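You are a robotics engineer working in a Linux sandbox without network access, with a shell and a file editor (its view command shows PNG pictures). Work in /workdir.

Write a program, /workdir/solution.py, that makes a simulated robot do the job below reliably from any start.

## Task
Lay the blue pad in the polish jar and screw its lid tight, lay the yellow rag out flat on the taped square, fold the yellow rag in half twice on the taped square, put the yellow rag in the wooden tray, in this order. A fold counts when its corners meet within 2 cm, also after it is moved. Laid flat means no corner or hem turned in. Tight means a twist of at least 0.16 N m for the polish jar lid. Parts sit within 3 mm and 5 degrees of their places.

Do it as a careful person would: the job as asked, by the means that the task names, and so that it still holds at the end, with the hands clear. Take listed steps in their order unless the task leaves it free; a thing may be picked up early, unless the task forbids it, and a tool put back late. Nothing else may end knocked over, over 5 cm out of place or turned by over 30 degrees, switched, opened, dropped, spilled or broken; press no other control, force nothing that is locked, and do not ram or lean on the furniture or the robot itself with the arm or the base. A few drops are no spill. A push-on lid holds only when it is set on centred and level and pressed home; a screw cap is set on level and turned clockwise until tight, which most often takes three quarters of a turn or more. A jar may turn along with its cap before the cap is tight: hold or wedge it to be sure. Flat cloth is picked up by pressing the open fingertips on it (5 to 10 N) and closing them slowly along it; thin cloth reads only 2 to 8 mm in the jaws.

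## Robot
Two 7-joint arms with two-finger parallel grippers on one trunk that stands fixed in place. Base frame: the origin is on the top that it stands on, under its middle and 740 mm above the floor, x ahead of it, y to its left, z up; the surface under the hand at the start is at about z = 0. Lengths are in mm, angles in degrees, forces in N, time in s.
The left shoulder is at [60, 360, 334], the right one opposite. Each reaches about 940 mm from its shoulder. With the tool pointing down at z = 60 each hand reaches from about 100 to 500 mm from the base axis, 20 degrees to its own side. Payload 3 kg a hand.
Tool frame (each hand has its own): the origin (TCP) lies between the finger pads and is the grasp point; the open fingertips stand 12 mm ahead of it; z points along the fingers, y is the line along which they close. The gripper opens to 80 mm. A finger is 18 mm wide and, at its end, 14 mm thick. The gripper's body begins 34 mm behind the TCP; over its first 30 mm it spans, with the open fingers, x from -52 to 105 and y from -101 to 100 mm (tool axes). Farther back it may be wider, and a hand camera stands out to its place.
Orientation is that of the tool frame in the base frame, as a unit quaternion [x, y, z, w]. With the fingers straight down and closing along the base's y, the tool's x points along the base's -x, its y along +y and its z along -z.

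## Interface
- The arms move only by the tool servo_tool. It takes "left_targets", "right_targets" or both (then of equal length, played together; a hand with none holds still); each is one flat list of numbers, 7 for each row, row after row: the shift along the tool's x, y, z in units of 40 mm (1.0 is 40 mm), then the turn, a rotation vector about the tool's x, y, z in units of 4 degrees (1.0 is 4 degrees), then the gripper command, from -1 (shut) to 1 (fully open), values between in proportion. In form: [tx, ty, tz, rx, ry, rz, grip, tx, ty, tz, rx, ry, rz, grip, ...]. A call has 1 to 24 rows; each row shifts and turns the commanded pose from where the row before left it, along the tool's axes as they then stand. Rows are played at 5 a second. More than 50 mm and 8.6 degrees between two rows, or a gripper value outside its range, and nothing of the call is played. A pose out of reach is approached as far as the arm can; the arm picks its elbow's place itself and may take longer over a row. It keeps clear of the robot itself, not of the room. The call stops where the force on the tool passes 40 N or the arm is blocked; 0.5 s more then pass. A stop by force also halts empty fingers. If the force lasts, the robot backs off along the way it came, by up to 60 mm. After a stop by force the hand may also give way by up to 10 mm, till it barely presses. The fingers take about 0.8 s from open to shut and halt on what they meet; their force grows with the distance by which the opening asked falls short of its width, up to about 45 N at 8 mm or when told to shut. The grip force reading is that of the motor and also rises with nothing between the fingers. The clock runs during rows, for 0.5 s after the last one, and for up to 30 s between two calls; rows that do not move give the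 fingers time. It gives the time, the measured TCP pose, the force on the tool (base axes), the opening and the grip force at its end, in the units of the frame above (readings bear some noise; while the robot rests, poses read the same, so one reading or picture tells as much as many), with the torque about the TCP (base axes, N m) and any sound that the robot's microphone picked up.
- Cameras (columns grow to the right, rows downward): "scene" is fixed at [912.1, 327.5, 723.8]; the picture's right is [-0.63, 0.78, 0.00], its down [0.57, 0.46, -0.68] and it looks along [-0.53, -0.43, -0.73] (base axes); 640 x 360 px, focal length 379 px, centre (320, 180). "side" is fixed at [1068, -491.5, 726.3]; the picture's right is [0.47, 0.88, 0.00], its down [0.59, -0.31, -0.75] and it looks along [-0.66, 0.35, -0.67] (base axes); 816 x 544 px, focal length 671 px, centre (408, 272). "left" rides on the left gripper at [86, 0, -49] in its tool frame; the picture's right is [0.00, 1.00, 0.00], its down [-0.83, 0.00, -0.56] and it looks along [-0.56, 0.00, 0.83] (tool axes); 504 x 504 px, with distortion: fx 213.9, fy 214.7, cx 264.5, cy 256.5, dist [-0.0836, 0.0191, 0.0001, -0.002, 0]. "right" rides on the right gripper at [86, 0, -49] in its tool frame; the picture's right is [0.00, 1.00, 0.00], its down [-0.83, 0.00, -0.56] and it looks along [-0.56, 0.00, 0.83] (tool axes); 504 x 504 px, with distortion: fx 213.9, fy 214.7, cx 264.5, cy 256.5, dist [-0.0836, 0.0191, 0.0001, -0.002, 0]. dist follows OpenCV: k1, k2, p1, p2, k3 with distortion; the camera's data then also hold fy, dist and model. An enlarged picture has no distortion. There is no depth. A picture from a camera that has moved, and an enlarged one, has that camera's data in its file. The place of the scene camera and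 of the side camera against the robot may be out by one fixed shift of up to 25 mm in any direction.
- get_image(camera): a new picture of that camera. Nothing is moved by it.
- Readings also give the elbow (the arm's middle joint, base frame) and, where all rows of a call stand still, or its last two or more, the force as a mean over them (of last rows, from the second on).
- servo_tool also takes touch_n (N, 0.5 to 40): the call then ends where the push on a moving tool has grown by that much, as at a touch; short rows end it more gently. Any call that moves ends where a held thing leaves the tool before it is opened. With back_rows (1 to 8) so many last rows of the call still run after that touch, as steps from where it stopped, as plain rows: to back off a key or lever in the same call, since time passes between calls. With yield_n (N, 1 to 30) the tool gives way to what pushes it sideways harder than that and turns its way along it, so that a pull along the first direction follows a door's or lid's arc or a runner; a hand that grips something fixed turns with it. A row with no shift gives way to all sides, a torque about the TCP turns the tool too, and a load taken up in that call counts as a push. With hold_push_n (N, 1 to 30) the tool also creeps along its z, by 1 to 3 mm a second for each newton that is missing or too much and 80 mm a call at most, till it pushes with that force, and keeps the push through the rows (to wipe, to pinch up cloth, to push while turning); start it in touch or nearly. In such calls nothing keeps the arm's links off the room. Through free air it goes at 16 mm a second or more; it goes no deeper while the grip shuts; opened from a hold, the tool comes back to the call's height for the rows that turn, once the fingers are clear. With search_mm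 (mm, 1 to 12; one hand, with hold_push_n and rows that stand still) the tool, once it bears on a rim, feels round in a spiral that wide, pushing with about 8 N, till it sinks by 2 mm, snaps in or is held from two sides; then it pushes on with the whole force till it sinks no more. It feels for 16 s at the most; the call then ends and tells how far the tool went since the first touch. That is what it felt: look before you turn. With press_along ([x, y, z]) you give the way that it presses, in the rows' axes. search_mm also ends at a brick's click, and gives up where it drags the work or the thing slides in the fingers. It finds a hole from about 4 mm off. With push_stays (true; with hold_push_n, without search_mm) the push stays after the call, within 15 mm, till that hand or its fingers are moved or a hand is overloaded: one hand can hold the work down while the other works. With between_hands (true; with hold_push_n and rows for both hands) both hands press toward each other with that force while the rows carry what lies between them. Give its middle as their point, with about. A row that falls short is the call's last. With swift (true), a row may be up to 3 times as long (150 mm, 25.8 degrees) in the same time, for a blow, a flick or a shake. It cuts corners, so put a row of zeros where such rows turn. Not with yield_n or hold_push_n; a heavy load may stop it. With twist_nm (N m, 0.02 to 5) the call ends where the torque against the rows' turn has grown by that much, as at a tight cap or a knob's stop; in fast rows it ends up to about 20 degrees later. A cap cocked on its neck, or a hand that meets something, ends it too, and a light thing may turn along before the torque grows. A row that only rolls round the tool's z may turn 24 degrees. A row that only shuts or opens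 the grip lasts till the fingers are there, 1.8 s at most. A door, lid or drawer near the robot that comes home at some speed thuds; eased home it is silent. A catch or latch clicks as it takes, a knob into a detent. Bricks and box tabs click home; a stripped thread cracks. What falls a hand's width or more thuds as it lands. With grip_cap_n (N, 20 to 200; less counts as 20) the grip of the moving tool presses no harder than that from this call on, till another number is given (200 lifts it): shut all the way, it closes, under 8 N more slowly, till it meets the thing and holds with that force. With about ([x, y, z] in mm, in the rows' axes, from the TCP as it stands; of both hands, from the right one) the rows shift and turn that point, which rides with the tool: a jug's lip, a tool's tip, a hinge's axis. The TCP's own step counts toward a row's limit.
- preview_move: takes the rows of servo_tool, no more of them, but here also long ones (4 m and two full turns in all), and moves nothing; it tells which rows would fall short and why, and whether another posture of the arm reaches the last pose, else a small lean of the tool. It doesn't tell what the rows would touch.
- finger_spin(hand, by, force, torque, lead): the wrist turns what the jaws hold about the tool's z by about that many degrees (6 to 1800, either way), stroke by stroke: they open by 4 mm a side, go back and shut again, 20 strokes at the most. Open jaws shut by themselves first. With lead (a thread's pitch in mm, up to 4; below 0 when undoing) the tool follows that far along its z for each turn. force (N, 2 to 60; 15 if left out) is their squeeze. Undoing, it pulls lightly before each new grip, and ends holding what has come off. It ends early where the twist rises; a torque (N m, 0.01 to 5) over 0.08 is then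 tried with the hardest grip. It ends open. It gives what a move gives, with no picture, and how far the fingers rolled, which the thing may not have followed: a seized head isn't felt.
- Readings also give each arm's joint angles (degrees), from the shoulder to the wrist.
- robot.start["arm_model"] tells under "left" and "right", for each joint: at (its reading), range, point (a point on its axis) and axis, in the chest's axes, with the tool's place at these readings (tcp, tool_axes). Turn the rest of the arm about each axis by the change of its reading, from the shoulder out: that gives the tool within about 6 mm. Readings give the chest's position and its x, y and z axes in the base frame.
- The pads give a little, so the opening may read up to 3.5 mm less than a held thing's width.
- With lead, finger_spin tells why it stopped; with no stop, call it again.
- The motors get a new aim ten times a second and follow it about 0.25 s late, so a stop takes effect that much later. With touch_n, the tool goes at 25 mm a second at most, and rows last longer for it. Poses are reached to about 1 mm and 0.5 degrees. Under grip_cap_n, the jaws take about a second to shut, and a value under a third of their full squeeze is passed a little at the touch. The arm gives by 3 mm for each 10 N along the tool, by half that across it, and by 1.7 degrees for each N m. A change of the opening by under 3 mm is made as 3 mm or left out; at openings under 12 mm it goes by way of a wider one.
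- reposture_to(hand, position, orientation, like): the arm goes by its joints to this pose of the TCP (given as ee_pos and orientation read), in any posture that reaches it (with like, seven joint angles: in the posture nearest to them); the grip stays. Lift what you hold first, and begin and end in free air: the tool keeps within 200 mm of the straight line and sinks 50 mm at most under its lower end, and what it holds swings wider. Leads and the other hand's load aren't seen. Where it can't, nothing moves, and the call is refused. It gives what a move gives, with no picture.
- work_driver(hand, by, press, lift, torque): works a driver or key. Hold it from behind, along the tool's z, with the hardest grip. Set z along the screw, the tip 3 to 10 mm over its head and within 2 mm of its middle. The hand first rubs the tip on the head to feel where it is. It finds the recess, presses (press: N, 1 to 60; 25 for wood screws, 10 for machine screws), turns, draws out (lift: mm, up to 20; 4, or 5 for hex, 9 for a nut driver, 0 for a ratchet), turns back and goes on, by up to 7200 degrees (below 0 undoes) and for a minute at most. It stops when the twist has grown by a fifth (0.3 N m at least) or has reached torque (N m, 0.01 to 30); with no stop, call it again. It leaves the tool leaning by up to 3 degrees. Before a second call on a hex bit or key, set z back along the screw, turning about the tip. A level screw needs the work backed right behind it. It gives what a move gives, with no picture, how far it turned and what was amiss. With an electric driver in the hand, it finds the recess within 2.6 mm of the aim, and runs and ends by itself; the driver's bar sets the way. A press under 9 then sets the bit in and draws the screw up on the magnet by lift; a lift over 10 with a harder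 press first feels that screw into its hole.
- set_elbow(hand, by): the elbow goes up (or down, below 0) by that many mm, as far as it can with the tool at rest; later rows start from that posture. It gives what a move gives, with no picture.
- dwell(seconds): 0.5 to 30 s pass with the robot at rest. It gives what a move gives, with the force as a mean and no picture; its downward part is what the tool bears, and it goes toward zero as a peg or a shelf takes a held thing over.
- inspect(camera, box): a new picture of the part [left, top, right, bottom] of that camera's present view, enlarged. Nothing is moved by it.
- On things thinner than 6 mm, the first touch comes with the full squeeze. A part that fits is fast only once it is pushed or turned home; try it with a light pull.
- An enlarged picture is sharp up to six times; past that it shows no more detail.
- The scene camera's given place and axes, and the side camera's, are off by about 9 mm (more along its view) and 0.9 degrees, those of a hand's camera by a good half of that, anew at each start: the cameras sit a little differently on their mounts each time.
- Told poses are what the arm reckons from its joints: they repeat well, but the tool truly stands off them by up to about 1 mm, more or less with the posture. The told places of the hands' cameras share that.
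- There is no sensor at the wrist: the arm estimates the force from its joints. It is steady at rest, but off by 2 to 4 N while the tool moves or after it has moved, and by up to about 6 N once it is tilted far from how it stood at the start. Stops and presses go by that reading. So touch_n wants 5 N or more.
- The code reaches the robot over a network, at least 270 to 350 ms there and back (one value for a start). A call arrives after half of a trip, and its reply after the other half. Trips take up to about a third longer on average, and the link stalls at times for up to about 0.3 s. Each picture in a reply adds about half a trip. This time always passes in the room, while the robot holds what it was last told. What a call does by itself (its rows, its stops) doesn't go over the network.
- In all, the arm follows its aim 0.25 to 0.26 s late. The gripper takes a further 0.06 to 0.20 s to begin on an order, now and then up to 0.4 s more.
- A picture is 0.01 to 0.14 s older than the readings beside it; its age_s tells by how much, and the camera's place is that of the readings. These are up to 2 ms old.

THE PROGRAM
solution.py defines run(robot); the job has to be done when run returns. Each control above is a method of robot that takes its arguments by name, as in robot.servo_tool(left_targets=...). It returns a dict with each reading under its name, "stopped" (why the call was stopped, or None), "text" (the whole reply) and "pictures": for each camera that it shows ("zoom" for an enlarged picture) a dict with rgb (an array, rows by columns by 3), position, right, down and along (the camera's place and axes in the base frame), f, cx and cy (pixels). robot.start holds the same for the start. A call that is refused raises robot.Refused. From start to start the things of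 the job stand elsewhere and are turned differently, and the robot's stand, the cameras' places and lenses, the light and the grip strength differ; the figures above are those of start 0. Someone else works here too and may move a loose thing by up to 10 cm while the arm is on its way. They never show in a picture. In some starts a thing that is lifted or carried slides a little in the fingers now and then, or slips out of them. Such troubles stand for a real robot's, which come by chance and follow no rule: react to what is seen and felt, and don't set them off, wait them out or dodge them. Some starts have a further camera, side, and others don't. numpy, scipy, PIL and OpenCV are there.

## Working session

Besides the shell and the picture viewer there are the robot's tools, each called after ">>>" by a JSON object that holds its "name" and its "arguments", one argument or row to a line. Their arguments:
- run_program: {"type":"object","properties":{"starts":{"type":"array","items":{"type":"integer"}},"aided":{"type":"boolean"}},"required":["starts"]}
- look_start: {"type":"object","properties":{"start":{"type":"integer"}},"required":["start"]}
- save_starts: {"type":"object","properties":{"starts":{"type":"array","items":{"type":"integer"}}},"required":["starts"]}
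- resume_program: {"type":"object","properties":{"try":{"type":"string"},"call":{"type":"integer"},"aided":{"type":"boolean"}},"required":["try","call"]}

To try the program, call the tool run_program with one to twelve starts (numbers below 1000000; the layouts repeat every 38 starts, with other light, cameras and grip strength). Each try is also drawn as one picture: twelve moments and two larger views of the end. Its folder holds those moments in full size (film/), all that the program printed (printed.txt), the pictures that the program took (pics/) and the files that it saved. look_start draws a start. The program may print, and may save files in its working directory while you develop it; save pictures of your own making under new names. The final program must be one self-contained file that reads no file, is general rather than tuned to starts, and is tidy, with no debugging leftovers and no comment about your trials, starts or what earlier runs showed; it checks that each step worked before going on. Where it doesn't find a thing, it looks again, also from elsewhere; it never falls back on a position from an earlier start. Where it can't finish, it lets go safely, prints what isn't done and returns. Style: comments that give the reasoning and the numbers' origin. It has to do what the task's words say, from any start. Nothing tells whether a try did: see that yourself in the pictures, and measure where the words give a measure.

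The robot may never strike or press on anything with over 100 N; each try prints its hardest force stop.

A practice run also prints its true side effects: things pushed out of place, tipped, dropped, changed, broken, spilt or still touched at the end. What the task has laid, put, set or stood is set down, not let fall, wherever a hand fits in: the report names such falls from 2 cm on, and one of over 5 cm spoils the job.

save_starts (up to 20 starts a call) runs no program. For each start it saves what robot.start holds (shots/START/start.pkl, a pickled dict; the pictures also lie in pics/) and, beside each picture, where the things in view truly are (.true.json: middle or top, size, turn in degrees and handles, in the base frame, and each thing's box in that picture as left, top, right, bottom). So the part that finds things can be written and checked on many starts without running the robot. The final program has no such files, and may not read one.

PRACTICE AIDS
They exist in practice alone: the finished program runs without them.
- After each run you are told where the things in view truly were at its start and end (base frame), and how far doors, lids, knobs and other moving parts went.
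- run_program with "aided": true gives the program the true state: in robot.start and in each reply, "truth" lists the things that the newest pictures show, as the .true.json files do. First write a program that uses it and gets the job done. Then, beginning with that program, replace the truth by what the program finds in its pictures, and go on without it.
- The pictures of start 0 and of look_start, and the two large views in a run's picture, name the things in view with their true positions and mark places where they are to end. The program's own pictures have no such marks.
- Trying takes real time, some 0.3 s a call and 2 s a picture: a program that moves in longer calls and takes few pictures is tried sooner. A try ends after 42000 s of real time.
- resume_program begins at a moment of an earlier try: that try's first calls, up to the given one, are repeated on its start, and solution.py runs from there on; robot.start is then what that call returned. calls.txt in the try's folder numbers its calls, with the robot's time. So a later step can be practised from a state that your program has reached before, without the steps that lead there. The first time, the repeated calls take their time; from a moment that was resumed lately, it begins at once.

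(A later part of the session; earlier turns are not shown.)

```bash
cd /workdir; cat src/rag.py
```

```text
class Rag:
    """Flattening, folding and putting away, in the frame of the taped square."""

    HELD = 0.8  # empty jaws read 0, the thinnest tuft 1.3 mm
    SIDE = {"left": 1, "right": -1}
    PARKED = {"left": (np.array([-60.0, 430, 300]), down(-60), 80),
              "right": (np.array([0.0, -300, 300]), down(60), 80)}

    def __init__(self, rig, eyes, jar):
        self.rig, self.eyes, self.jar = rig, eyes, jar
        self.size = np.array(RAG_SIDES)  # along x and y, when it was last seen flat
        self.folds = None  # how many it has had since then; None once it is in disorder
        self.tray = None
        self.handled = []  # where the jaws last let go of it, or failed to get it

    def do(self):
        """Looks at the rag and does what it needs next; after a bad fold it begins anew."""
        for hand in HANDS:
            self.rig.unwind(hand)
        self.locate_tray()
        area, stalls = 0, 0
        for self.tries in range(VAR.get("tries", 40)):
            outline = self.look()
            if self.rig.now["time"] > VAR["tmax"]: return  #dev
            size = np.array(min(RAG_SIDES, RAG_SIDES[::-1], key=outline.misfit))
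            half = outline.misfit(self.size / [1, 2]) if self.folds in (0, 1) else np.inf
            if outline.misfit(size) < min(7 + stalls, 12) and np.abs(outline.corners).max() < 212 and not forced(self):
                self.size, self.folds, area, stalls = size, 0, 0, 0
                self.fold_first(outline)
            elif half < 7.5 and not VAR.get("unfold"):
                self.folds = 1
                self.fold_second(outline)
            elif self.folds in (1, 2) and outline.misfit(self.size / 2 + 3) < 10 and not ruin(self):
                self.folds = 2
                if self.put_away(outline) and not VAR.get("cycle"):
                    return
            else:
                # Grips on its tips would hold the layers of a fold together, and so they do
                # wherever spreading has gained nothing three times.
                stalls += outline.area < area + 5e3
                folded = self.folds is not None and outline.area < 75e3
                stuck = folded or (stalls > 2 and outline.area < 95e3)
                grips = self.flap_grips(outline) if half < 50 else None if stuck else self.best_grips(outline)
                self.folds, area = None, outline.area
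                if grips and self.can_spread(grips):
                    self.spread(grips)
                else:
                    area, stalls = 0, 0
                    self.shake_out(outline, folded)
        raise Unfinished("the rag would not lie as it should")

    def look(self):
        """The outline from above the square, or else from above the tray. The fingers stay out of it."""
        for y in (0, -300):
            self.rig.travel(right=(np.array([0.0, y + 100, 340]), down(90, 30), 80), left=self.PARKED["left"])
            self.rig.keep_posture(y)
            view = self.eyes.view("right")
            outline = Outline(view, Grid((0, y), 330), 2 + 2 * ((self.folds or 0) + (self.folds is not None)))
            seen(self, outline, view)  #dev
            if outline.area > 10e3 and outline.points[:, 1].min() > y - 320:
                return outline
        raise Unfinished("the rag can't be found")

    def locate_tray(self):
        for place in ((30, -300), (-40, -380), (60, -150)):
            self.rig.travel(right=(at(place, 340), down(90, 30), 80))
            view = self.eyes.view("right")
            self.tray = find_tray(view, (30, -350))
            if self.tray:
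                return view
        raise Unfinished("the tray can't be found")

    def holds(self, *hands):
        return all(self.rig.width(hand) > self.HELD for hand in hands)

    def hover(self, grips, z):
        """Brings the hands over their grips, one after the other so that the arms don't cross."""
        for hand in ("right", "left"):
            if hand in grips:
                xy, yaw, opening = grips[hand]
                if not self.rig.travel(**{hand: (at(xy, z), down(yaw), opening)}):
                    return False
        return True

    def pinch(self, grips, z, creep=(0, 0)):
        """Sets the open fingers down and closes them slowly. `grips` maps hands to (place,
        yaw, opening). The hands move by `creep` while they close."""
        rig = self.rig
        widest = max(opening for _, _, opening in grips.values())

        def leg(height, limit=80, **options):
            return dict({hand: (at(xy + np.multiply(creep, 1 - min(limit / opening, 1)), z + height), down(yaw),
                                min(limit, opening)) for hand, (xy, yaw, opening) in grips.items()}, **options)

        rig.follow([leg(48)])
        for attempt in range(3):
            # A row that also moves lasts 0.2 s, so a slight bob sets the closing speed.
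            closing = [leg(0.15 * (-1) ** i, limit) for i, limit in enumerate([*np.arange(widest - 8, 11, -8), 0])]
            if rig.follow([leg(13, step=20, rest=3 * (attempt > 0)), leg(6, step=4), leg(0, step=1, rest=1), *closing]):
                break
            z += 0.8
        rig.follow([dict({hand: (rig.aim[hand][0] + 8 * UP, None, 0) for hand in grips}, step=2.5)])
        print("   pinch z%.1f" % z, *["w%.1f" % rig.width(h) for h in grips])  #dev

    def pick(self, grips, z, deeper=0):
        """Pinches; a hand that comes up empty tries again, pressing harder and `deeper` mm farther in."""
        if not self.hover(grips, 110):
            return False
        for attempt in range(3):
            self.pinch(grips, z - 0.7 * attempt)
            grips = {hand: (xy + deeper * heading(yaw), yaw, opening)
                     for hand, (xy, yaw, opening) in grips.items() if not self.holds(hand)}
            if not grips:
                return True
        return False

    def let_go(self, *hands):
        """Opens the jaws no higher than 7 cm over the top, and lifts the hands away."""
        rig = self.rig
        low = {hand: at(rig.aim[hand][0], min(rig.aim[hand][0][2], 76)) for hand in hands}
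        self.handled = [place[:2] for place in low.values()]
        rig.follow([dict({hand: (low[hand],) for hand in hands}, step=25),
                    dict({hand: (None, None, 60) for hand in hands}, rest=2),
                    {hand: (low[hand] + 90 * UP,) for hand in hands}])

    def can_pinch(self, hand, xy, yaw, opening):
        """Within reach, on the bench (it ends 230 mm ahead), with the gripper's body clear of the
        jar, and the fingers, which flare out by 30 mm, clear of the tray's rim."""
        fingers = self.tray.inset(xy + np.outer([-1, 1], heading(yaw + 90)) * (opening / 2 + 30))
        return (self.rig.reaches(hand, xy) and abs(yaw - YAW_MIDDLE[hand]) < 160 and xy[0] < 218
                and length(xy - self.jar[:2]) > 140 and (fingers.min() > 20 or max(*fingers, self.tray.inset(xy)) < -12))

    def can_spread(self, grips):
        """The hands work side by side, or the left one before or behind the right one."""
        apart = grips["left"][0] - grips["right"][0]
        return (length(apart) > 190 and apart[1] > (-50 if abs(apart[0]) > 250 else 140)
                and all(self.can_pinch(hand, *grip) and self.tray.inset(grip[0]) < 0 for hand, grip in grips.items()))

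    def doubt(self, tip):
        """Against a tip's being a clean corner: a blunt angle, or having just been in the jaws."""
        return max(tip.angle - 100, 0) + VAR["wear"] * any(length(tip.place - place) < 70 for place in self.handled)

    def best_grips(self, outline):
        """Grips for both hands on the two tips that most likely are neighbouring corners: sharp
        ones, a side's length apart, with a straight edge between them."""
        best = (np.inf, None)
        for left, right in itertools.permutations(outline.tips(), 2):
            grips = {hand: (tip.place + 12 * tip.inward, wrap(bearing(tip.inward), YAW_MIDDLE[hand]), VAR["w0"])
                     for hand, tip in zip(HANDS, (left, right))}
            span, bent = length(left.place - right.place), np.abs(outline.edge(left.place, right.place)[1]).max()
            cost = (self.doubt(left) + self.doubt(right) + 1.5 * min(bent, 20)
                    + 0.3 * max(min(RAG_SIDES) - span, 0) + 80 * (span > max(RAG_SIDES) + 15))
            if (outline.centre - left.place) @ across(right.place - left.place) < 0:
                cost += VAR["over"]  # the rag would be turned over, which may roll the held hem up
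            if cost < best[0] and self.can_spread(grips):
                best = (cost, grips)
        print("  cost %.0f" % min(best[0], 999))  #dev
        return best[1]

    def flap_grips(self, outline):
        """Grips on the upper layer of a rag folded once, well inside its loose hem."""
        hem, inward = outline.middle(2, VAR["fi"])
        along = across(inward) * (outline.sides[2] / 2 - VAR["fi"] - 4)
        return {"left": (hem + along, bearing(inward) - VAR["fy"], 44), "right": (hem - along, bearing(inward) + VAR["fy"], 44)}

    def spread(self, grips):
        """Lifts the rag by two corners, draws it taut, hangs it over the bench's far edge so that
        its hem can't turn under, and draws it in from there."""
        rig = self.rig
        print("  grips", *[lst([*g[0], g[1]]) for g in grips.values()])  #dev
        if not self.pick(grips, VAR["z0"], 9):
            return self.let_go(*HANDS)
        middle, apart = (grips["left"][0] + grips["right"][0]) / 2, grips["left"][0] - grips["right"][0]
        half = min(length(apart) / 2 - 5, 188)
        yaws = {"left": -45, "right": 45}

        def leg(x, z, lean=0, pitch=0, slack=0, **options):
            return dict({hand: (np.array([x, side * (half - slack), z]), turn((0, 1, 0), -lean) @ down(yaws[hand], pitch))
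                         for hand, side in self.SIDE.items()}, **options)

        midway = {hand: (at((middle + [120, 0]) / 2 + side * half * heading((wrap(bearing(apart), 90) + 90) / 2), 220),
                         down((grips[hand][1] + yaws[hand]) / 2)) for hand, side in self.SIDE.items()}
        lifted = rig.follow([dict({hand: (rig.aim[hand][0] + 50 * UP,) for hand in HANDS}, step=25),
                             dict(midway, step=35), leg(120, 370, step=35, rest=1)])
        while lifted and self.holds(*HANDS) and half < 198:
            half = min(half + 46, 198)
            if not rig.follow([leg(120, 370, step=2)], touch_n=8):
                break
        note = "%d F%d w%.1f %.1f" % (length(rig.pos("left") - rig.pos("right")), (rig.force("right") - rig.force("left"))[1] / 2, rig.width("left"), rig.width("right"))  #dev
        if not (lifted and self.holds(*HANDS)):
            print("  taut", note, "LOST")  #dev
            return self.trail("right" if self.holds("right") else "left")
        # Taut, the grips on a short side are up to 338 mm apart, those on a long one up to 385;
        # from grips that are farther apart the rag hangs doubled.
        taut = length(rig.pos("left") - rig.pos("right"))
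        hanging = RAG_SIDES[0] if taut < 340 else RAG_SIDES[1] if taut < 390 else 280
        half = min(taut / 2 - 3, 188)
        zr, slack = VAR["lay"][self.tries % len(VAR["lay"])]
        end, low = 8 - hanging / 2 + 0.6 * (zr - 15), hanging - 76
        rig.follow([leg(120, 370), leg(270, 370, 25, step=30, rest=2), leg(270, low, 25, step=25, rest=1),
                    leg(160, low - 10, step=25), leg(end + 22, zr + 20, 0, 28, slack, step=30), leg(end, zr, 0, 28, slack, step=10)])
        print("  taut", note, "> %.1f %.1f" % (rig.width("left"), rig.width("right")), "lay", zr, slack)  #dev
        self.let_go(*HANDS)

    def shake_out(self, outline, folded):
        """Lifts the rag by its top layer near one tip, or by its middle, so that it falls open."""
        # The loose corners of a fold lie to the near right; the other tips are creases.
        tips = sorted(outline.tips(), key=lambda tip: tip.place.sum() if folded else self.doubt(tip))
        places = [(tip.place + inset * tip.inward, tip.inward) for inset in (36, 70) for tip in tips]
        for xy, inward in places + [(outline.centre, (1, 0))]:
            for hand in HANDS[::-1]:
                yaw = wrap(2 * bearing(inward), 2 * YAW_MIDDLE[hand]) / 2
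                if self.can_pinch(hand, xy, yaw, 44):
                    print("  shake", hand, lst(xy))  #dev
                    if hand == "left":
                        self.rig.travel(right=self.PARKED["right"])
                    if self.pick({hand: (xy, yaw, 44)}, 13 + (2 + TRAY_FLOOR) * (self.tray.inset(xy) > 0)):
                        return self.trail(hand)
                    return self.let_go(hand)

    def trail(self, hand):
        """Draws the rag, which hangs from one hand, in over the bench's far edge. Its lowest
        point, which is a corner, then lies free at the far end."""
        rig, side = self.rig, self.SIDE[hand]
        other = HANDS[hand == "left"]
        rig.move(**{other: (None, None, 80)})
        rig.travel(**{other: self.PARKED[other]})
        axes = down(-45 * side)
        rig.follow([{hand: (at(rig.aim[hand][0], max(rig.aim[hand][0][2], 250)),), "step": 30},
                    {hand: (np.array([120.0, 100 * side, 400]), axes), "step": 30},
                    {hand: (np.array([275.0, 130 * side, 370]), turn((0, 1, 0), -25) @ axes), "step": 30, "rest": 3},
                    {hand: (np.array([120.0, 30 + 80 * side, 290]), axes), "step": 30},
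                    {hand: (np.array([-250.0, 90, 50]), down(-15, 20)), "step": 30}])
        print("  trail w%.1f" % rig.width(hand))  #dev
        self.let_go(hand)
        self.handled = []

    def fold_first(self, outline):
        rig = self.rig
        grips = {hand: (xy, bearing(inward), VAR["w1"][self.tries % len(VAR["w1"])])
                 for hand, (xy, inward) in zip(HANDS, (outline.middle(1, 14), outline.middle(3, 14)))}
        if not self.pick(grips, VAR["z1"]):
            return self.let_go(*HANDS)
        print("  w1", grips["left"][2])  #dev
        half = length(grips["left"][0] - grips["right"][0]) / 2
        hang = self.size[1] / 2 + 2

        def leg(y, z, roll=0, **options):
            lean = turn((1, 0, 0), -roll)
            return dict(left=(np.array([-half, y, z]), lean @ down(0)), right=(np.array([half, y, z]), lean @ down(180)), **options)

        end, roll = hang - 108, VAR["roll"]
        rig.follow([dict({hand: (at(xy, hang + 32),) for hand, (xy, _, _) in grips.items()}, step=25),
                    leg(0, hang + 32, step=25), leg(-92, hang + 20, step=30, rest=3)])
        z = 22 + roll * 0.35
        rig.follow([leg(-180, hang + 12, step=48), leg(-145, hang - 21, step=49), leg(-100, hang - 40, step=49),
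                    leg(end - 25, z + 8, roll, step=25), leg(end, z, roll, step=12)])
        rig.follow([dict({hand: (None, None, 36 - roll / 5) for hand in HANDS}, rest=1), leg(end + roll, 70, roll, step=18), leg(end + roll, 130)])

    def fold_second(self, outline):
        rig = self.rig
        crease, _ = outline.middle(0, 9)
        hem, way = outline.middle(2, 21)
        yaw = bearing(way)
        if not (rig.travel(right=(at(hem - way * 60, 130), down(yaw), 44), left=(at(crease + way * 60, 130), down(yaw + 180), 56))
                and rig.move(right=(at(hem, 85),), left=(at(crease, 110),))
                and self.pick({"left": (crease, yaw + 180, 56)}, 12.7)):
            return self.let_go(*HANDS)

        def pull(by, z, opening=None, **options):
            return dict(left=(at(crease + way * by, 44),), right=(at(hem + way * (by + 2), z), None, opening), **options)

        d = 34
        rig.follow([pull(0, 85, step=8), pull(8, 85, step=8, rest=3), pull(8, 25, step=15), pull(d, 25, step=6, rest=3)])
        if not self.holds("left"):
            return self.let_go(*HANDS)
        rig.follow([pull(d + 2, 25, 32), pull(d + 4, 25, 20), pull(d + 6, 25, 0), dict(rest=3)])
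        print("  G", gather(self, "w%.1f %.1f" % (rig.width("left"), rig.width("right")), way))  #dev
        if not self.holds(*HANDS):
            return self.let_go(*HANDS)
        crease, hem = crease + way * (d + 6), hem + way * (d + 6)
        half, hang = length(crease - hem) / 2, self.size[0] / 2 - 21

        def leg(x, z, roll=0, **options):
            lean, deeper = turn((0, 1, 0), roll), np.array([12, 0, 0] if roll else [0, 0, 12])
            return dict(left=(np.array([x, 30 + half, z]), lean @ down(-90)),
                        right=(np.array([x, 30 - half, z]) - deeper, lean @ down(90)), **options)

        rig.follow([dict(left=(at(crease, 55),), right=(at(hem, 43),), step=10, rest=1),
                    dict(left=(at(crease, hang + 35),), right=(at(hem, hang + 23),), step=25),
                    leg(-47, hang + 50, step=25, rest=3)])
        rig.follow([leg(-135, hang + 28, step=48), leg(-100, hang - 5, step=49), leg(-55, hang - 26, step=49),
                    leg(hang - 103, 40.5, 30, step=25), leg(hang - 75, 32.5, 30, step=12)])
        rig.follow([dict({hand: (None, None, 30) for hand in HANDS}, rest=1), leg(hang - 40, 62.5, 30, step=15),
                    leg(hang - 40, 130, 30)])

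    def put_away(self, outline):
        rig = self.rig
        self.locate_tray()
        tray, yaw = self.tray.middle, self.tray.yaw
        way = heading(yaw - 90)
        edge, inward = outline.middle(3)
        inset = 30
        opening = inset + 16
        spot = edge + inward * (inset - opening / 2)
        rig.travel(right=(at(spot, 90), down(bearing(inward) - 90), opening))
        self.pinch({"right": (spot, bearing(inward) - 90, opening)}, 14.3, inward * (opening / 2 - 2))
        start = rig.aim["right"][0][:2]
        rig.move(right=(at(start, 30),), step=6)
        if not self.holds("right"):
            self.let_go("right")
            return False
        end, short = 110 - 0.7 * inset, 188 - self.size[0] / 2

        def leg(d, z, opening=None, **options):
            return dict(right=(at(tray + way * d, z), down(yaw), opening), **options)

        curve = np.array([start, start + heading(-60) * 100, tray - way * 280, tray - way * 150])
        tail, legs = start + inward * 130, []
        for s in np.linspace(0, 1, 17)[1:]:
            xy = np.array([(1 - s) ** 3, 3 * s * (1 - s) ** 2, 3 * s * s * (1 - s), s ** 3]) @ curve
            tail = xy - unit(xy - tail) * 130
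            legs.append(dict(right=(at(xy, 30 + 50 * max(0, 2 * s - 1)), down(bearing(xy - tail) + 90))))
        rig.follow(legs)
        rig.follow([leg(-72, 102, step=18), leg(24 - short, 107, step=24), leg(end - 12, 44, step=24), leg(end, 32, step=8)])
        rig.follow([leg(end - 3, 32, 22, rest=1), leg(end + 6, 72, step=12)])
        outline = Outline(self.locate_tray(), Grid(self.tray.middle, 260, 1), 12)
        seen(self, outline, None, way)  #dev
        closeup(self, outline, "tray")  #dev
        self.folds = 2
        return self.tray.inset(outline.points).min() > 0 and outline.misfit(self.size[::-1] / 2) < 16
```

```bash
cd /workdir; for n in head const geo view tape rig eyes; do echo "#### $n"; cat src/$n.py; done
```

```text
#### head
import itertools
import re
from collections import namedtuple

import cv2
import numpy as np
from scipy import ndimage
from scipy.optimize import least_squares
from scipy.spatial.transform import Rotation as Rot

#### const
# Sizes in mm, measured in pictures of the things.
RAG_SIDES = (372, 334)
TRAY_SIDE, TRAY_RIM, TRAY_FLOOR = 240, 40, 6
BOARD_TOP = 12
TIPS = 12  # the fingertips' lead on the TCP


class Unfinished(Exception):
    """A step has failed for good; the text says why."""


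#### geo
HANDS = ("left", "right")
UP = np.array([0.0, 0.0, 1.0])


def heading(degrees):
    """Unit vectors on the table for these angles from the x axis."""
    radians = np.radians(degrees)
    return np.stack([np.cos(radians), np.sin(radians)], -1)


def bearing(vector):
    return float(np.degrees(np.arctan2(vector[1], vector[0])))


def wrap(degrees, middle=0.0):
    return (degrees - middle + 180) % 360 - 180 + middle


def length(vector):
    return float(np.linalg.norm(vector))


def unit(vector):
    return np.asarray(vector, float) / max(length(vector), 1e-9)


def at(xy, z):
    return np.array([xy[0], xy[1], z], float)


def turn(axis, degrees):
    return Rot.from_rotvec(unit(axis) * degrees, degrees=True).as_matrix()


def halfway(a, b):
    return a @ Rot.from_rotvec(Rot.from_matrix(a.T @ b).as_rotvec() / 2).as_matrix()


def down(yaw, pitch=0.0):
    """The tool pointing down, with its camera on the side opposite to `yaw` and the jaws
    closing across it. A pitch above 0 tips the fingers toward the camera's side."""
    return turn(UP, yaw) @ turn((0, 1, 0), pitch) @ np.diag([-1.0, 1.0, -1.0])


def across(vector):
    """The vector turned a quarter turn to the left."""
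    return np.array([-vector[1], vector[0]])


class Box:
    """A rectangle on the top: its middle, its half sizes and its yaw."""

    def __init__(self, middle, half, yaw):
        self.middle, self.half, self.yaw = np.asarray(middle, float), np.asarray(half, float), yaw

    def inset(self, points):
        """How far points lie inside it; below 0 they lie outside."""
        local = (np.asarray(points)[..., :2] - self.middle) @ heading([self.yaw, self.yaw + 90]).T
        return (self.half - np.abs(local)).min(axis=-1)


class Frame:
    """A frame on the bench top, given by its place and yaw in the base frame."""

    def __init__(self, origin=(0, 0), yaw=0.0):
        self.origin, self.yaw = at(origin, 0), yaw

    def axes(self, axes):
        return turn(UP, -self.yaw) @ np.asarray(axes, float)

    def point(self, point):
        return self.axes(np.asarray(point, float) - self.origin)


#### view
class View:
    """One picture with its camera. `mount` (3 angles in degrees, 3 shifts in mm, in
    the camera's axes) corrects the told pose for the way the camera really sits."""

    def __init__(self, picture, mount=None, frame=Frame()):
        self.rgb = np.asarray(picture["rgb"], np.float32)
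        self.told_axes = frame.axes(np.column_stack([picture[k] for k in ("right", "down", "along")]))
        self.told_pos = frame.point(picture["position"])
        self.focal = np.array([picture["f"], picture.get("fy", picture["f"])], float)
        self.centre = np.array([picture["cx"], picture["cy"]], float)
        self.dist = np.array(picture.get("dist", np.zeros(5)), float)
        self.remount(np.zeros(6) if mount is None else mount)

    def remount(self, mount):
        self.axes = self.told_axes @ Rot.from_rotvec(mount[:3], degrees=True).as_matrix()
        self.pos = self.told_pos + self.told_axes @ mount[3:]

    def project(self, points):
        local = (np.asarray(points, float) - self.pos) @ self.axes
        depth = np.maximum(local[..., 2], 1e-3)
        x, y = local[..., 0] / depth, local[..., 1] / depth
        k1, k2, p1, p2, k3 = self.dist
        r2 = np.minimum(x * x + y * y, 6.0)  # the lens model holds only inside the picture
        k = 1 + k1 * r2 + k2 * r2 ** 2 + k3 * r2 ** 3
        bent = np.stack([x * k + 2 * p1 * x * y + p2 * (r2 + 2 * x * x),
                         y * k + p1 * (r2 + 2 * y * y) + 2 * p2 * x * y], -1)
        return np.clip(bent * self.focal + self.centre, -1e4, 1e4)

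    def flat_pixels(self, pixels):
        """Pixels as directions [x, y, 1] in the camera's axes."""
        bent = ((np.asarray(pixels, float) - self.centre) / self.focal).reshape(-1, 1, 2)
        flat = cv2.undistortPointsIter(bent, np.eye(3), self.dist, None, None,
                                       (cv2.TERM_CRITERIA_COUNT, 30, 0)).reshape(-1, 2)
        return np.column_stack([flat, np.ones(len(flat))])

    def on_plane(self, flat, z=0.0):
        rays = flat @ self.axes.T
        return self.pos + rays * ((z - self.pos[2]) / rays[:, 2:])

    def sample(self, points, image=None):
        """Colours at points of the room (rows x columns x 3); 0 outside the picture."""
        pixels = self.project(points).astype(np.float32)
        return cv2.remap(self.rgb if image is None else image, pixels[..., 0], pixels[..., 1],
                         cv2.INTER_LINEAR)

    def plan(self, grid, z=0.0, image=None):
        """The picture as seen from straight above, on a Grid at height z."""
        return self.sample(grid.points(z), image)


class Grid:
    """A raster on the table: rows run along x, columns along y."""

    def __init__(self, centre, half, step=1.0):
        self.step = step
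        self.origin = np.asarray(centre, float)[:2] - half
        self.shape = tuple(np.broadcast_to(np.round(2 * np.asarray(half) / step), 2).astype(int))

    def points(self, z=0.0):
        cells = np.stack(np.indices(self.shape), -1)
        return np.concatenate([self.place(cells), np.full(self.shape + (1,), z)], -1)

    def place(self, cells):
        return self.origin + np.asarray(cells, float) * self.step

    def cell(self, xy):
        return (np.asarray(xy, float)[..., :2] - self.origin) / self.step
#### tape
def table_colour(view):
    """The mean colour of the grey top in this picture: the camera's white balance."""
    colours = view.plan(Grid((480, -100), (200, 350), 5)).reshape(-1, 3)
    grey = np.ptp(colours, axis=1) < 0.3 * colours.max(axis=1)
    colour = np.median(colours[grey], axis=0) if grey.sum() > 50 else np.ones(3)
    return colour / colour.mean()


def blueness(colours):
    """Of white-balanced colours: the top reads 0, tape and pad 0.2, rag and wood -0.3."""
    return (colours[..., 2] - colours[..., 0]) / (colours.sum(-1) + 15)


class Square:
    """The taped square: four strips, each a line normal . p = offset on the top."""

    def __init__(self, angles, offsets):
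        self.angles, self.offsets = np.array(angles, float), np.array(offsets, float)

    @property
    def normals(self):
        return heading(self.angles)

    @property
    def corners(self):
        n, d = self.normals, self.offsets
        return np.array([np.linalg.solve(n[[i - 1, i]], d[[i - 1, i]]) for i in range(4)])

    @property
    def centre(self):
        return self.corners.mean(axis=0)

    @property
    def yaw(self):
        return float(np.mean(self.angles - [0, 90, 180, 270]))


def find_square(views):
    """A first fit: the turn at which the blue on the top falls into two pairs of lines."""
    grid = Grid((450, -150), (330, 450), 3)
    blue = sum((blueness(v.plan(grid)) > 0.1).astype(int) for v in views)
    points = grid.place(np.argwhere(blue >= 2))
    if len(points) < 500:
        return None
    best = (0, None)
    for yaw in np.arange(-45, 45, 1.0):
        score, lines = 0, []
        for normal in heading([yaw, yaw + 90]):
            counts = np.bincount((points @ normal + 1500).astype(int), minlength=3000)
            counts = ndimage.gaussian_filter1d(counts.astype(float), 6)
            first = counts.argmax()
            score += counts[first]
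            counts[max(first - 150, 0):first + 150] = 0
            score += counts.max()
            lines.append(sorted([first - 1500, counts.argmax() - 1500]))
        if score > best[0]:
            (x0, x1), (y0, y1) = lines
            best = (score, Square(yaw + np.array([0, 90, 180, 270]), [x1, y1, -x0, -y0]))
    return best[1]


def tape_marks(view, square):
    """Where the middle of each strip shows in a picture: (directions, strip numbers)."""
    across = np.arange(-30, 30.1, 1.0)
    corners, marks, strips = square.corners, [], []
    for i, normal in enumerate(square.normals):
        along = np.linspace(corners[i], corners[(i + 1) % 4], 40)[4:-4]
        points = along[:, None] + across[None, :, None] * normal
        colours = view.sample(np.dstack([points, np.zeros(points.shape[:2])]))
        for row, colour in zip(points, colours):
            blue = blueness(colour)
            on = np.flatnonzero(blue > blue.max() / 2)
            if blue.max() < 0.13 or not 13 <= len(on) <= 26 or np.ptp(on) >= len(on):
                continue
            a, b = on[0], on[-1]
            if a < 6 or b > len(across) - 7:
                continue
            # Bare top must show on both sides, or a finger or the rag shifts the middle.
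            beside = colour[[a - 6, b + 6]]
            bright = beside.sum(-1)
            if np.abs(blueness(beside)).max() > 0.05 or bright.min() < 0.8 * bright.max():
                continue
            weight = np.clip(blue[a - 5:b + 6] / blue.max() - 0.2, 0, 0.6)
            marks.append([*(weight @ row[a - 5:b + 6] / weight.sum()), 0.0])
            strips.append(i)
    if not marks:
        return np.zeros((0, 3)), np.zeros(0, int)
    return view.flat_pixels(view.project(marks)), np.array(strips)


def calibrate(views, square):
    """Fits both hand cameras' mounts and the square, so that every picture shows the
    tape in the same place. `views` maps a hand to its pictures."""
    mounts = np.zeros((2, 6))
    spread = np.array([0.5, 0.5, 0.5, 5.0, 5.0, 10.0])  # about the stated error of a mount
    for _ in range(2):
        seen = [(k, v, *tape_marks(v, square)) for k, hand in enumerate(HANDS) for v in views[hand]]

        def misfit(x):
            lines, errors = Square(x[12:16], x[16:20]), []
            for k, view, flat, strips in seen:
                view.remount(x[6 * k:6 * k + 6])
                spots = view.on_plane(flat)
                off = (spots[:, :2] * lines.normals[strips]).sum(-1) - lines.offsets[strips]
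                errors.append(off * 350 / np.linalg.norm(spots - view.pos, axis=1))
            return np.concatenate(errors + [(x[:12].reshape(2, 6) / spread).ravel() * 0.5])

        fit = least_squares(misfit, np.r_[mounts.ravel(), square.angles, square.offsets],
                            loss="soft_l1", f_scale=0.7)
        mounts, square = fit.x[:12].reshape(2, 6), Square(fit.x[12:16], fit.x[16:20])
        errors = misfit(fit.x)[:-12]
    return dict(zip(HANDS, mounts)), square, errors
#### rig
# Joint 7 gives each hand about 330 degrees of yaw over the bench; these are the middles.
YAW_MIDDLE = {"left": -100.0, "right": 52.0}
# Distances from the shoulder at which the elbow is folded right in, and nearly straight.
NEAREST, FARTHEST = 270, 790


class Rig:
    """The two arms, moved by goals in the base frame. A goal is (position, axes, opening);
    what is None or left out stays. Rows count from the pose last asked for, not from the
    measured one, so that pose is tracked here."""

    def __init__(self, robot):
        self.robot, self.now, self.frame = robot, robot.start, Frame()
        self.opening = {hand: self.width(hand) for hand in HANDS}
        self.aim, self.postures = {}, {}
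        self.sync()

    def work_in(self, frame):
        """From now on, poses count in this frame instead of the base frame."""
        self.frame = frame
        self.aim = {hand: (frame.point(pos), frame.axes(axes)) for hand, (pos, axes) in self.aim.items()}

    def pos(self, hand):
        return self.frame.point(self.now[hand + "_ee_pos"])

    def axes(self, hand):
        return self.frame.axes(Rot.from_quat(self.now[hand + "_orientation"]).as_matrix())

    def shoulder(self, hand):
        return self.frame.point([60, 360 if hand == "left" else -360, 334])

    def reaches(self, hand, xy):
        """Whether the hand gets down to the top here while it points straight down."""
        return NEAREST < length(xy - self.shoulder(hand)[:2]) < FARTHEST

    def within_reach(self, hand, pos, axes):
        """The position, moved away from the shoulder if the elbow can't fold far enough for it.
        By the arm's model the wrist lies 207 mm behind the TCP and 88 mm off the tool's axis, and
        comes no nearer to the shoulder than 212 mm."""
        away = pos - 207 * axes[:, 2] - self.shoulder(hand)
        missing = 88 + np.sqrt(max(212 ** 2 - away[2] ** 2, 0)) - length(away[:2])
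        return pos + max(missing, 0) * at(unit(away[:2]), 0)

    def width(self, hand):
        return float(self.now[hand + "_width"])

    def force(self, hand):
        return self.frame.axes(self.now[hand + "_force"])

    def sync(self, hands=HANDS):
        for hand in hands:
            self.aim[hand] = (self.pos(hand), self.axes(hand))

    @staticmethod
    def split(hand, axes):
        """An orientation as a yaw within the hand's range and a lean (rotation vector)."""
        yaw = wrap(bearing((axes[1, 1], -axes[0, 1])), YAW_MIDDLE[hand])
        return yaw, Rot.from_matrix(down(yaw).T @ axes).as_rotvec(degrees=True)

    def yaw(self, hand):
        return self.split(hand, self.aim[hand][1])[0]

    def play(self, paths, **options):
        """Plays poses (position, axes, opening), one a row. False if cut short."""
        first = 0
        while first < len(next(iter(paths.values()))):
            targets = {}
            for hand, path in paths.items():
                rows = []
                for pos, axes, opening in path[first:first + 24]:
                    last_pos, last_axes = self.aim[hand]
                    rows += [*(last_axes.T @ (pos - last_pos) / 40),
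                             *(Rot.from_matrix(last_axes.T @ axes).as_rotvec(degrees=True) / 4),
                             np.clip(opening / 40 - 1, -1, 1)]
                    self.aim[hand], self.opening[hand] = (pos, axes), opening
                targets[hand + "_targets"] = np.round(rows, 6).tolist()
            self.now = self.robot.servo_tool(**targets, **options)
            stop = self.now["stopped"] or ""
            if not stop and "out of reach" not in self.now["text"]:
                first += 24
                continue
            self.sync(paths)
            row = re.search(r"row (\d+)", stop)
            if row:
                first += int(row.group(1)) - 1
                self.opening.update({hand: path[first][2] for hand, path in paths.items()})
            if not row or "left the tool" not in stop:
                return False
            # Cloth that shifts in the jaws also sets this stop off, so the move is finished
            # (by a half step, as the arm lags) and the caller checks what is still held.
            paths = {hand: [((self.aim[hand][0] + path[first][0]) / 2,
                             halfway(self.aim[hand][1], path[first][1]), path[first][2])] + path[first:]
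                     for hand, path in paths.items()}
            first = 0
        return True

    def follow(self, legs, **options):
        """Straight legs in one go. A leg maps hands to goals, and may give "step" (mm a
        row) and "rest" (rows of standing still at its end)."""
        hands = [hand for hand in HANDS if any(hand in leg for leg in legs)]
        last = {hand: (*self.aim[hand], self.opening[hand]) for hand in hands}
        paths = {hand: [] for hand in hands}
        for leg in legs:
            count, ends = 1, {}
            for hand in hands:
                goal = (*leg.get(hand, ()), None, None, None)
                pos, axes, opening = (old if new is None else new for old, new in zip(last[hand], goal))
                a, b = (np.r_[p, np.hstack(self.split(hand, r))] for p, r in (last[hand][:2], (pos, axes)))
                ends[hand] = (a, b, opening)
                # A row may be 50 mm and 8.6 degrees long.
                count = max(count, int(np.ceil(length(b[:3] - a[:3]) / leg.get("step", 45) - 1e-6)),
                            int(np.ceil(length(b[3:] - a[3:]) / 7.5)))
            for hand, (a, b, opening) in ends.items():
                for share in np.minimum(np.arange(1, count + leg.get("rest", 0) + 1) / count, 1):
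                    x = a + (b - a) * share
                    axes = down(x[3]) @ Rot.from_rotvec(x[4:], degrees=True).as_matrix()
                    paths[hand].append((self.within_reach(hand, x[:3], axes), axes, opening))
                last[hand] = (x[:3], axes, opening)
        return self.play(paths, **options)

    def move(self, **leg):
        return self.follow([leg])

    def travel(self, **goals):
        """A move of empty hands through free air. An arm that has wound itself into a posture
        from which it can't go on is first taken back to the one in which it began."""
        if self.move(**goals):
            return True
        for hand in goals:
            self.unwind(hand)
        return self.move(**goals)

    def unwind(self, hand):
        start = self.robot.start
        self.move(**{hand: (at(self.pos(hand), max(self.pos(hand)[2], 250)),)})
        self.reposture(hand, start, start[hand + "_joint angles"])

    def keep_posture(self, place):
        """The elbows wander from move to move until the arms get in each other's way, so at a
        place that is visited often they are taken back to where they were on the first visit."""
        for hand in HANDS:
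            joints = list(self.now[hand + "_joint angles"])
            first = self.postures.setdefault((hand, place), joints)
            if np.abs(np.subtract(joints, first)).max() > 12:
                print("    repost", hand[0], lst(joints), lst(first))  #dev
                self.reposture(hand, self.now, first)

    def reposture(self, hand, readings, joints):
        try:
            self.now = self.robot.reposture_to(hand=hand, position=list(readings[hand + "_ee_pos"]),
                                               orientation=list(readings[hand + "_orientation"]), like=list(joints))
        except self.robot.Refused as why:
            print("    refused", str(why)[:150])  #dev
            pass  # the other arm is in the way; the caller sees whether the next move works
        self.sync([hand])

    def lower(self, hand, z):
        """Goes down to z, or till the hand or its load touches something."""
        return self.follow([{hand: (at(self.aim[hand][0], z),), "step": 2.5}], touch_n=8)

    def release(self, hand, opening):
        """Takes the push off (the arm gives 0.3 mm a newton) and opens gently."""
        self.sync([hand])
        eased = self.pos(hand) + UP * 0.3 * max(self.force(hand)[2], 0)
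        self.follow([{hand: (eased,), "rest": 1}, {hand: (None, None, self.width(hand) + 4)},
                     {hand: (None, None, opening), "rest": 1}])
        self.sync([hand])

    def clear(self):
        """Sets down whatever is still held, and lifts both hands away."""
        for hand in HANDS:
            if self.opening[hand] < 30 and self.width(hand) > 1:
                self.lower(hand, 20)
                self.release(hand, min(self.width(hand) + 20, 80))
        self.move(**{hand: (at(self.pos(hand), max(self.pos(hand)[2], 250)),) for hand in HANDS})

    def roll(self, hand, by, step=22.0, **options):
        """Turns a hand about its own axis, clockwise from above. Such rows may be 24 degrees."""
        pos, axes = self.aim[hand]
        count = int(np.ceil(abs(by) / step - 0.01))
        return self.play({hand: [(pos, axes @ turn(UP, by * (i + 1) / count), self.opening[hand])
                                 for i in range(count)]}, **options)


#### eyes
class Eyes:
    """The hand cameras. They sit up to 2 cm off their told places, so they are first fitted
    on the tape; the fixed cameras are too far off and too often hidden to be of use."""

    # Poses (position, yaw, pitch) that show the tape from different sides and heights.
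    SURVEY = ({"left": ((520, 100, 300), -20, 25), "right": ((470, -200, 300), 0, 25)},
              {"left": ((460, 60, 220), -90, 10), "right": ((480, -220, 220), 80, 10)},
              {"left": ((450, 70, 300), -160, 20), "right": ((430, -260, 300), 150, 20)})

    def __init__(self, rig):
        self.rig = rig
        views = {hand: [View(rig.robot.start["pictures"][hand])] for hand in HANDS}
        self.white = {hand: np.ones(3, np.float32) for hand in HANDS}
        for shift in ((0, 0, 0), (-30, -80, 60), (30, 80, 60)):
            for poses in self.SURVEY:
                rig.travel(**{hand: (np.add(p, shift, dtype=float), down(yaw, pitch), 80)
                              for hand, (p, yaw, pitch) in poses.items()})
                for hand in HANDS:
                    views[hand].append(View(rig.robot.get_image(camera=hand)["pictures"][hand]))
                    views[hand][-1].rgb /= self.white[hand]
            for hand in HANDS:
                tint = np.median([table_colour(view) for view in views[hand]], axis=0).astype(np.float32)
                self.white[hand] *= tint
                for view in views[hand]:
                    view.rgb /= tint
            square = find_square(views["left"] + views["right"])
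            if square:
                self.mounts, square, errors = calibrate(views, square)
                # A good fit has some 700 marks on the tape, half of them within 0.2 mm.
                if len(errors) > 250 and np.median(np.abs(errors)) < 0.6:
                    break
        else:
            raise Unfinished("the taped square can't be found")
        self.lenses = {hand: views[hand][-1] for hand in HANDS}
        for hand, lens in self.lenses.items():  # from here on in the tool's frame
            lens.pos, lens.axes = (lens.pos - rig.pos(hand)) @ rig.axes(hand), rig.axes(hand).T @ lens.axes
        rig.work_in(Frame(square.centre, square.yaw))

    def view(self, hand, box=None):
        if box is None:
            reply = self.rig.robot.get_image(camera=hand)
            picture = reply["pictures"][hand]
        else:
            reply = self.rig.robot.inspect(camera=hand, box=[int(x) for x in box])
            picture = reply["pictures"]["zoom"]
        self.reply = reply  #dev
        view = View(picture, self.mounts[hand], self.rig.frame)
        view.rgb /= self.white[hand]
        return view

    def close_view(self, hand, point, half):
        """An enlarged picture of what lies within `half` of a point."""
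        lens, local = self.lenses[hand], (point - self.rig.pos(hand)) @ self.rig.axes(hand)
        pixel, reach = lens.project(local), half * lens.focal[0] / length(local - lens.pos)
        return self.view(hand, np.clip([*(pixel - reach), *(pixel + reach)], 0, 503))
```

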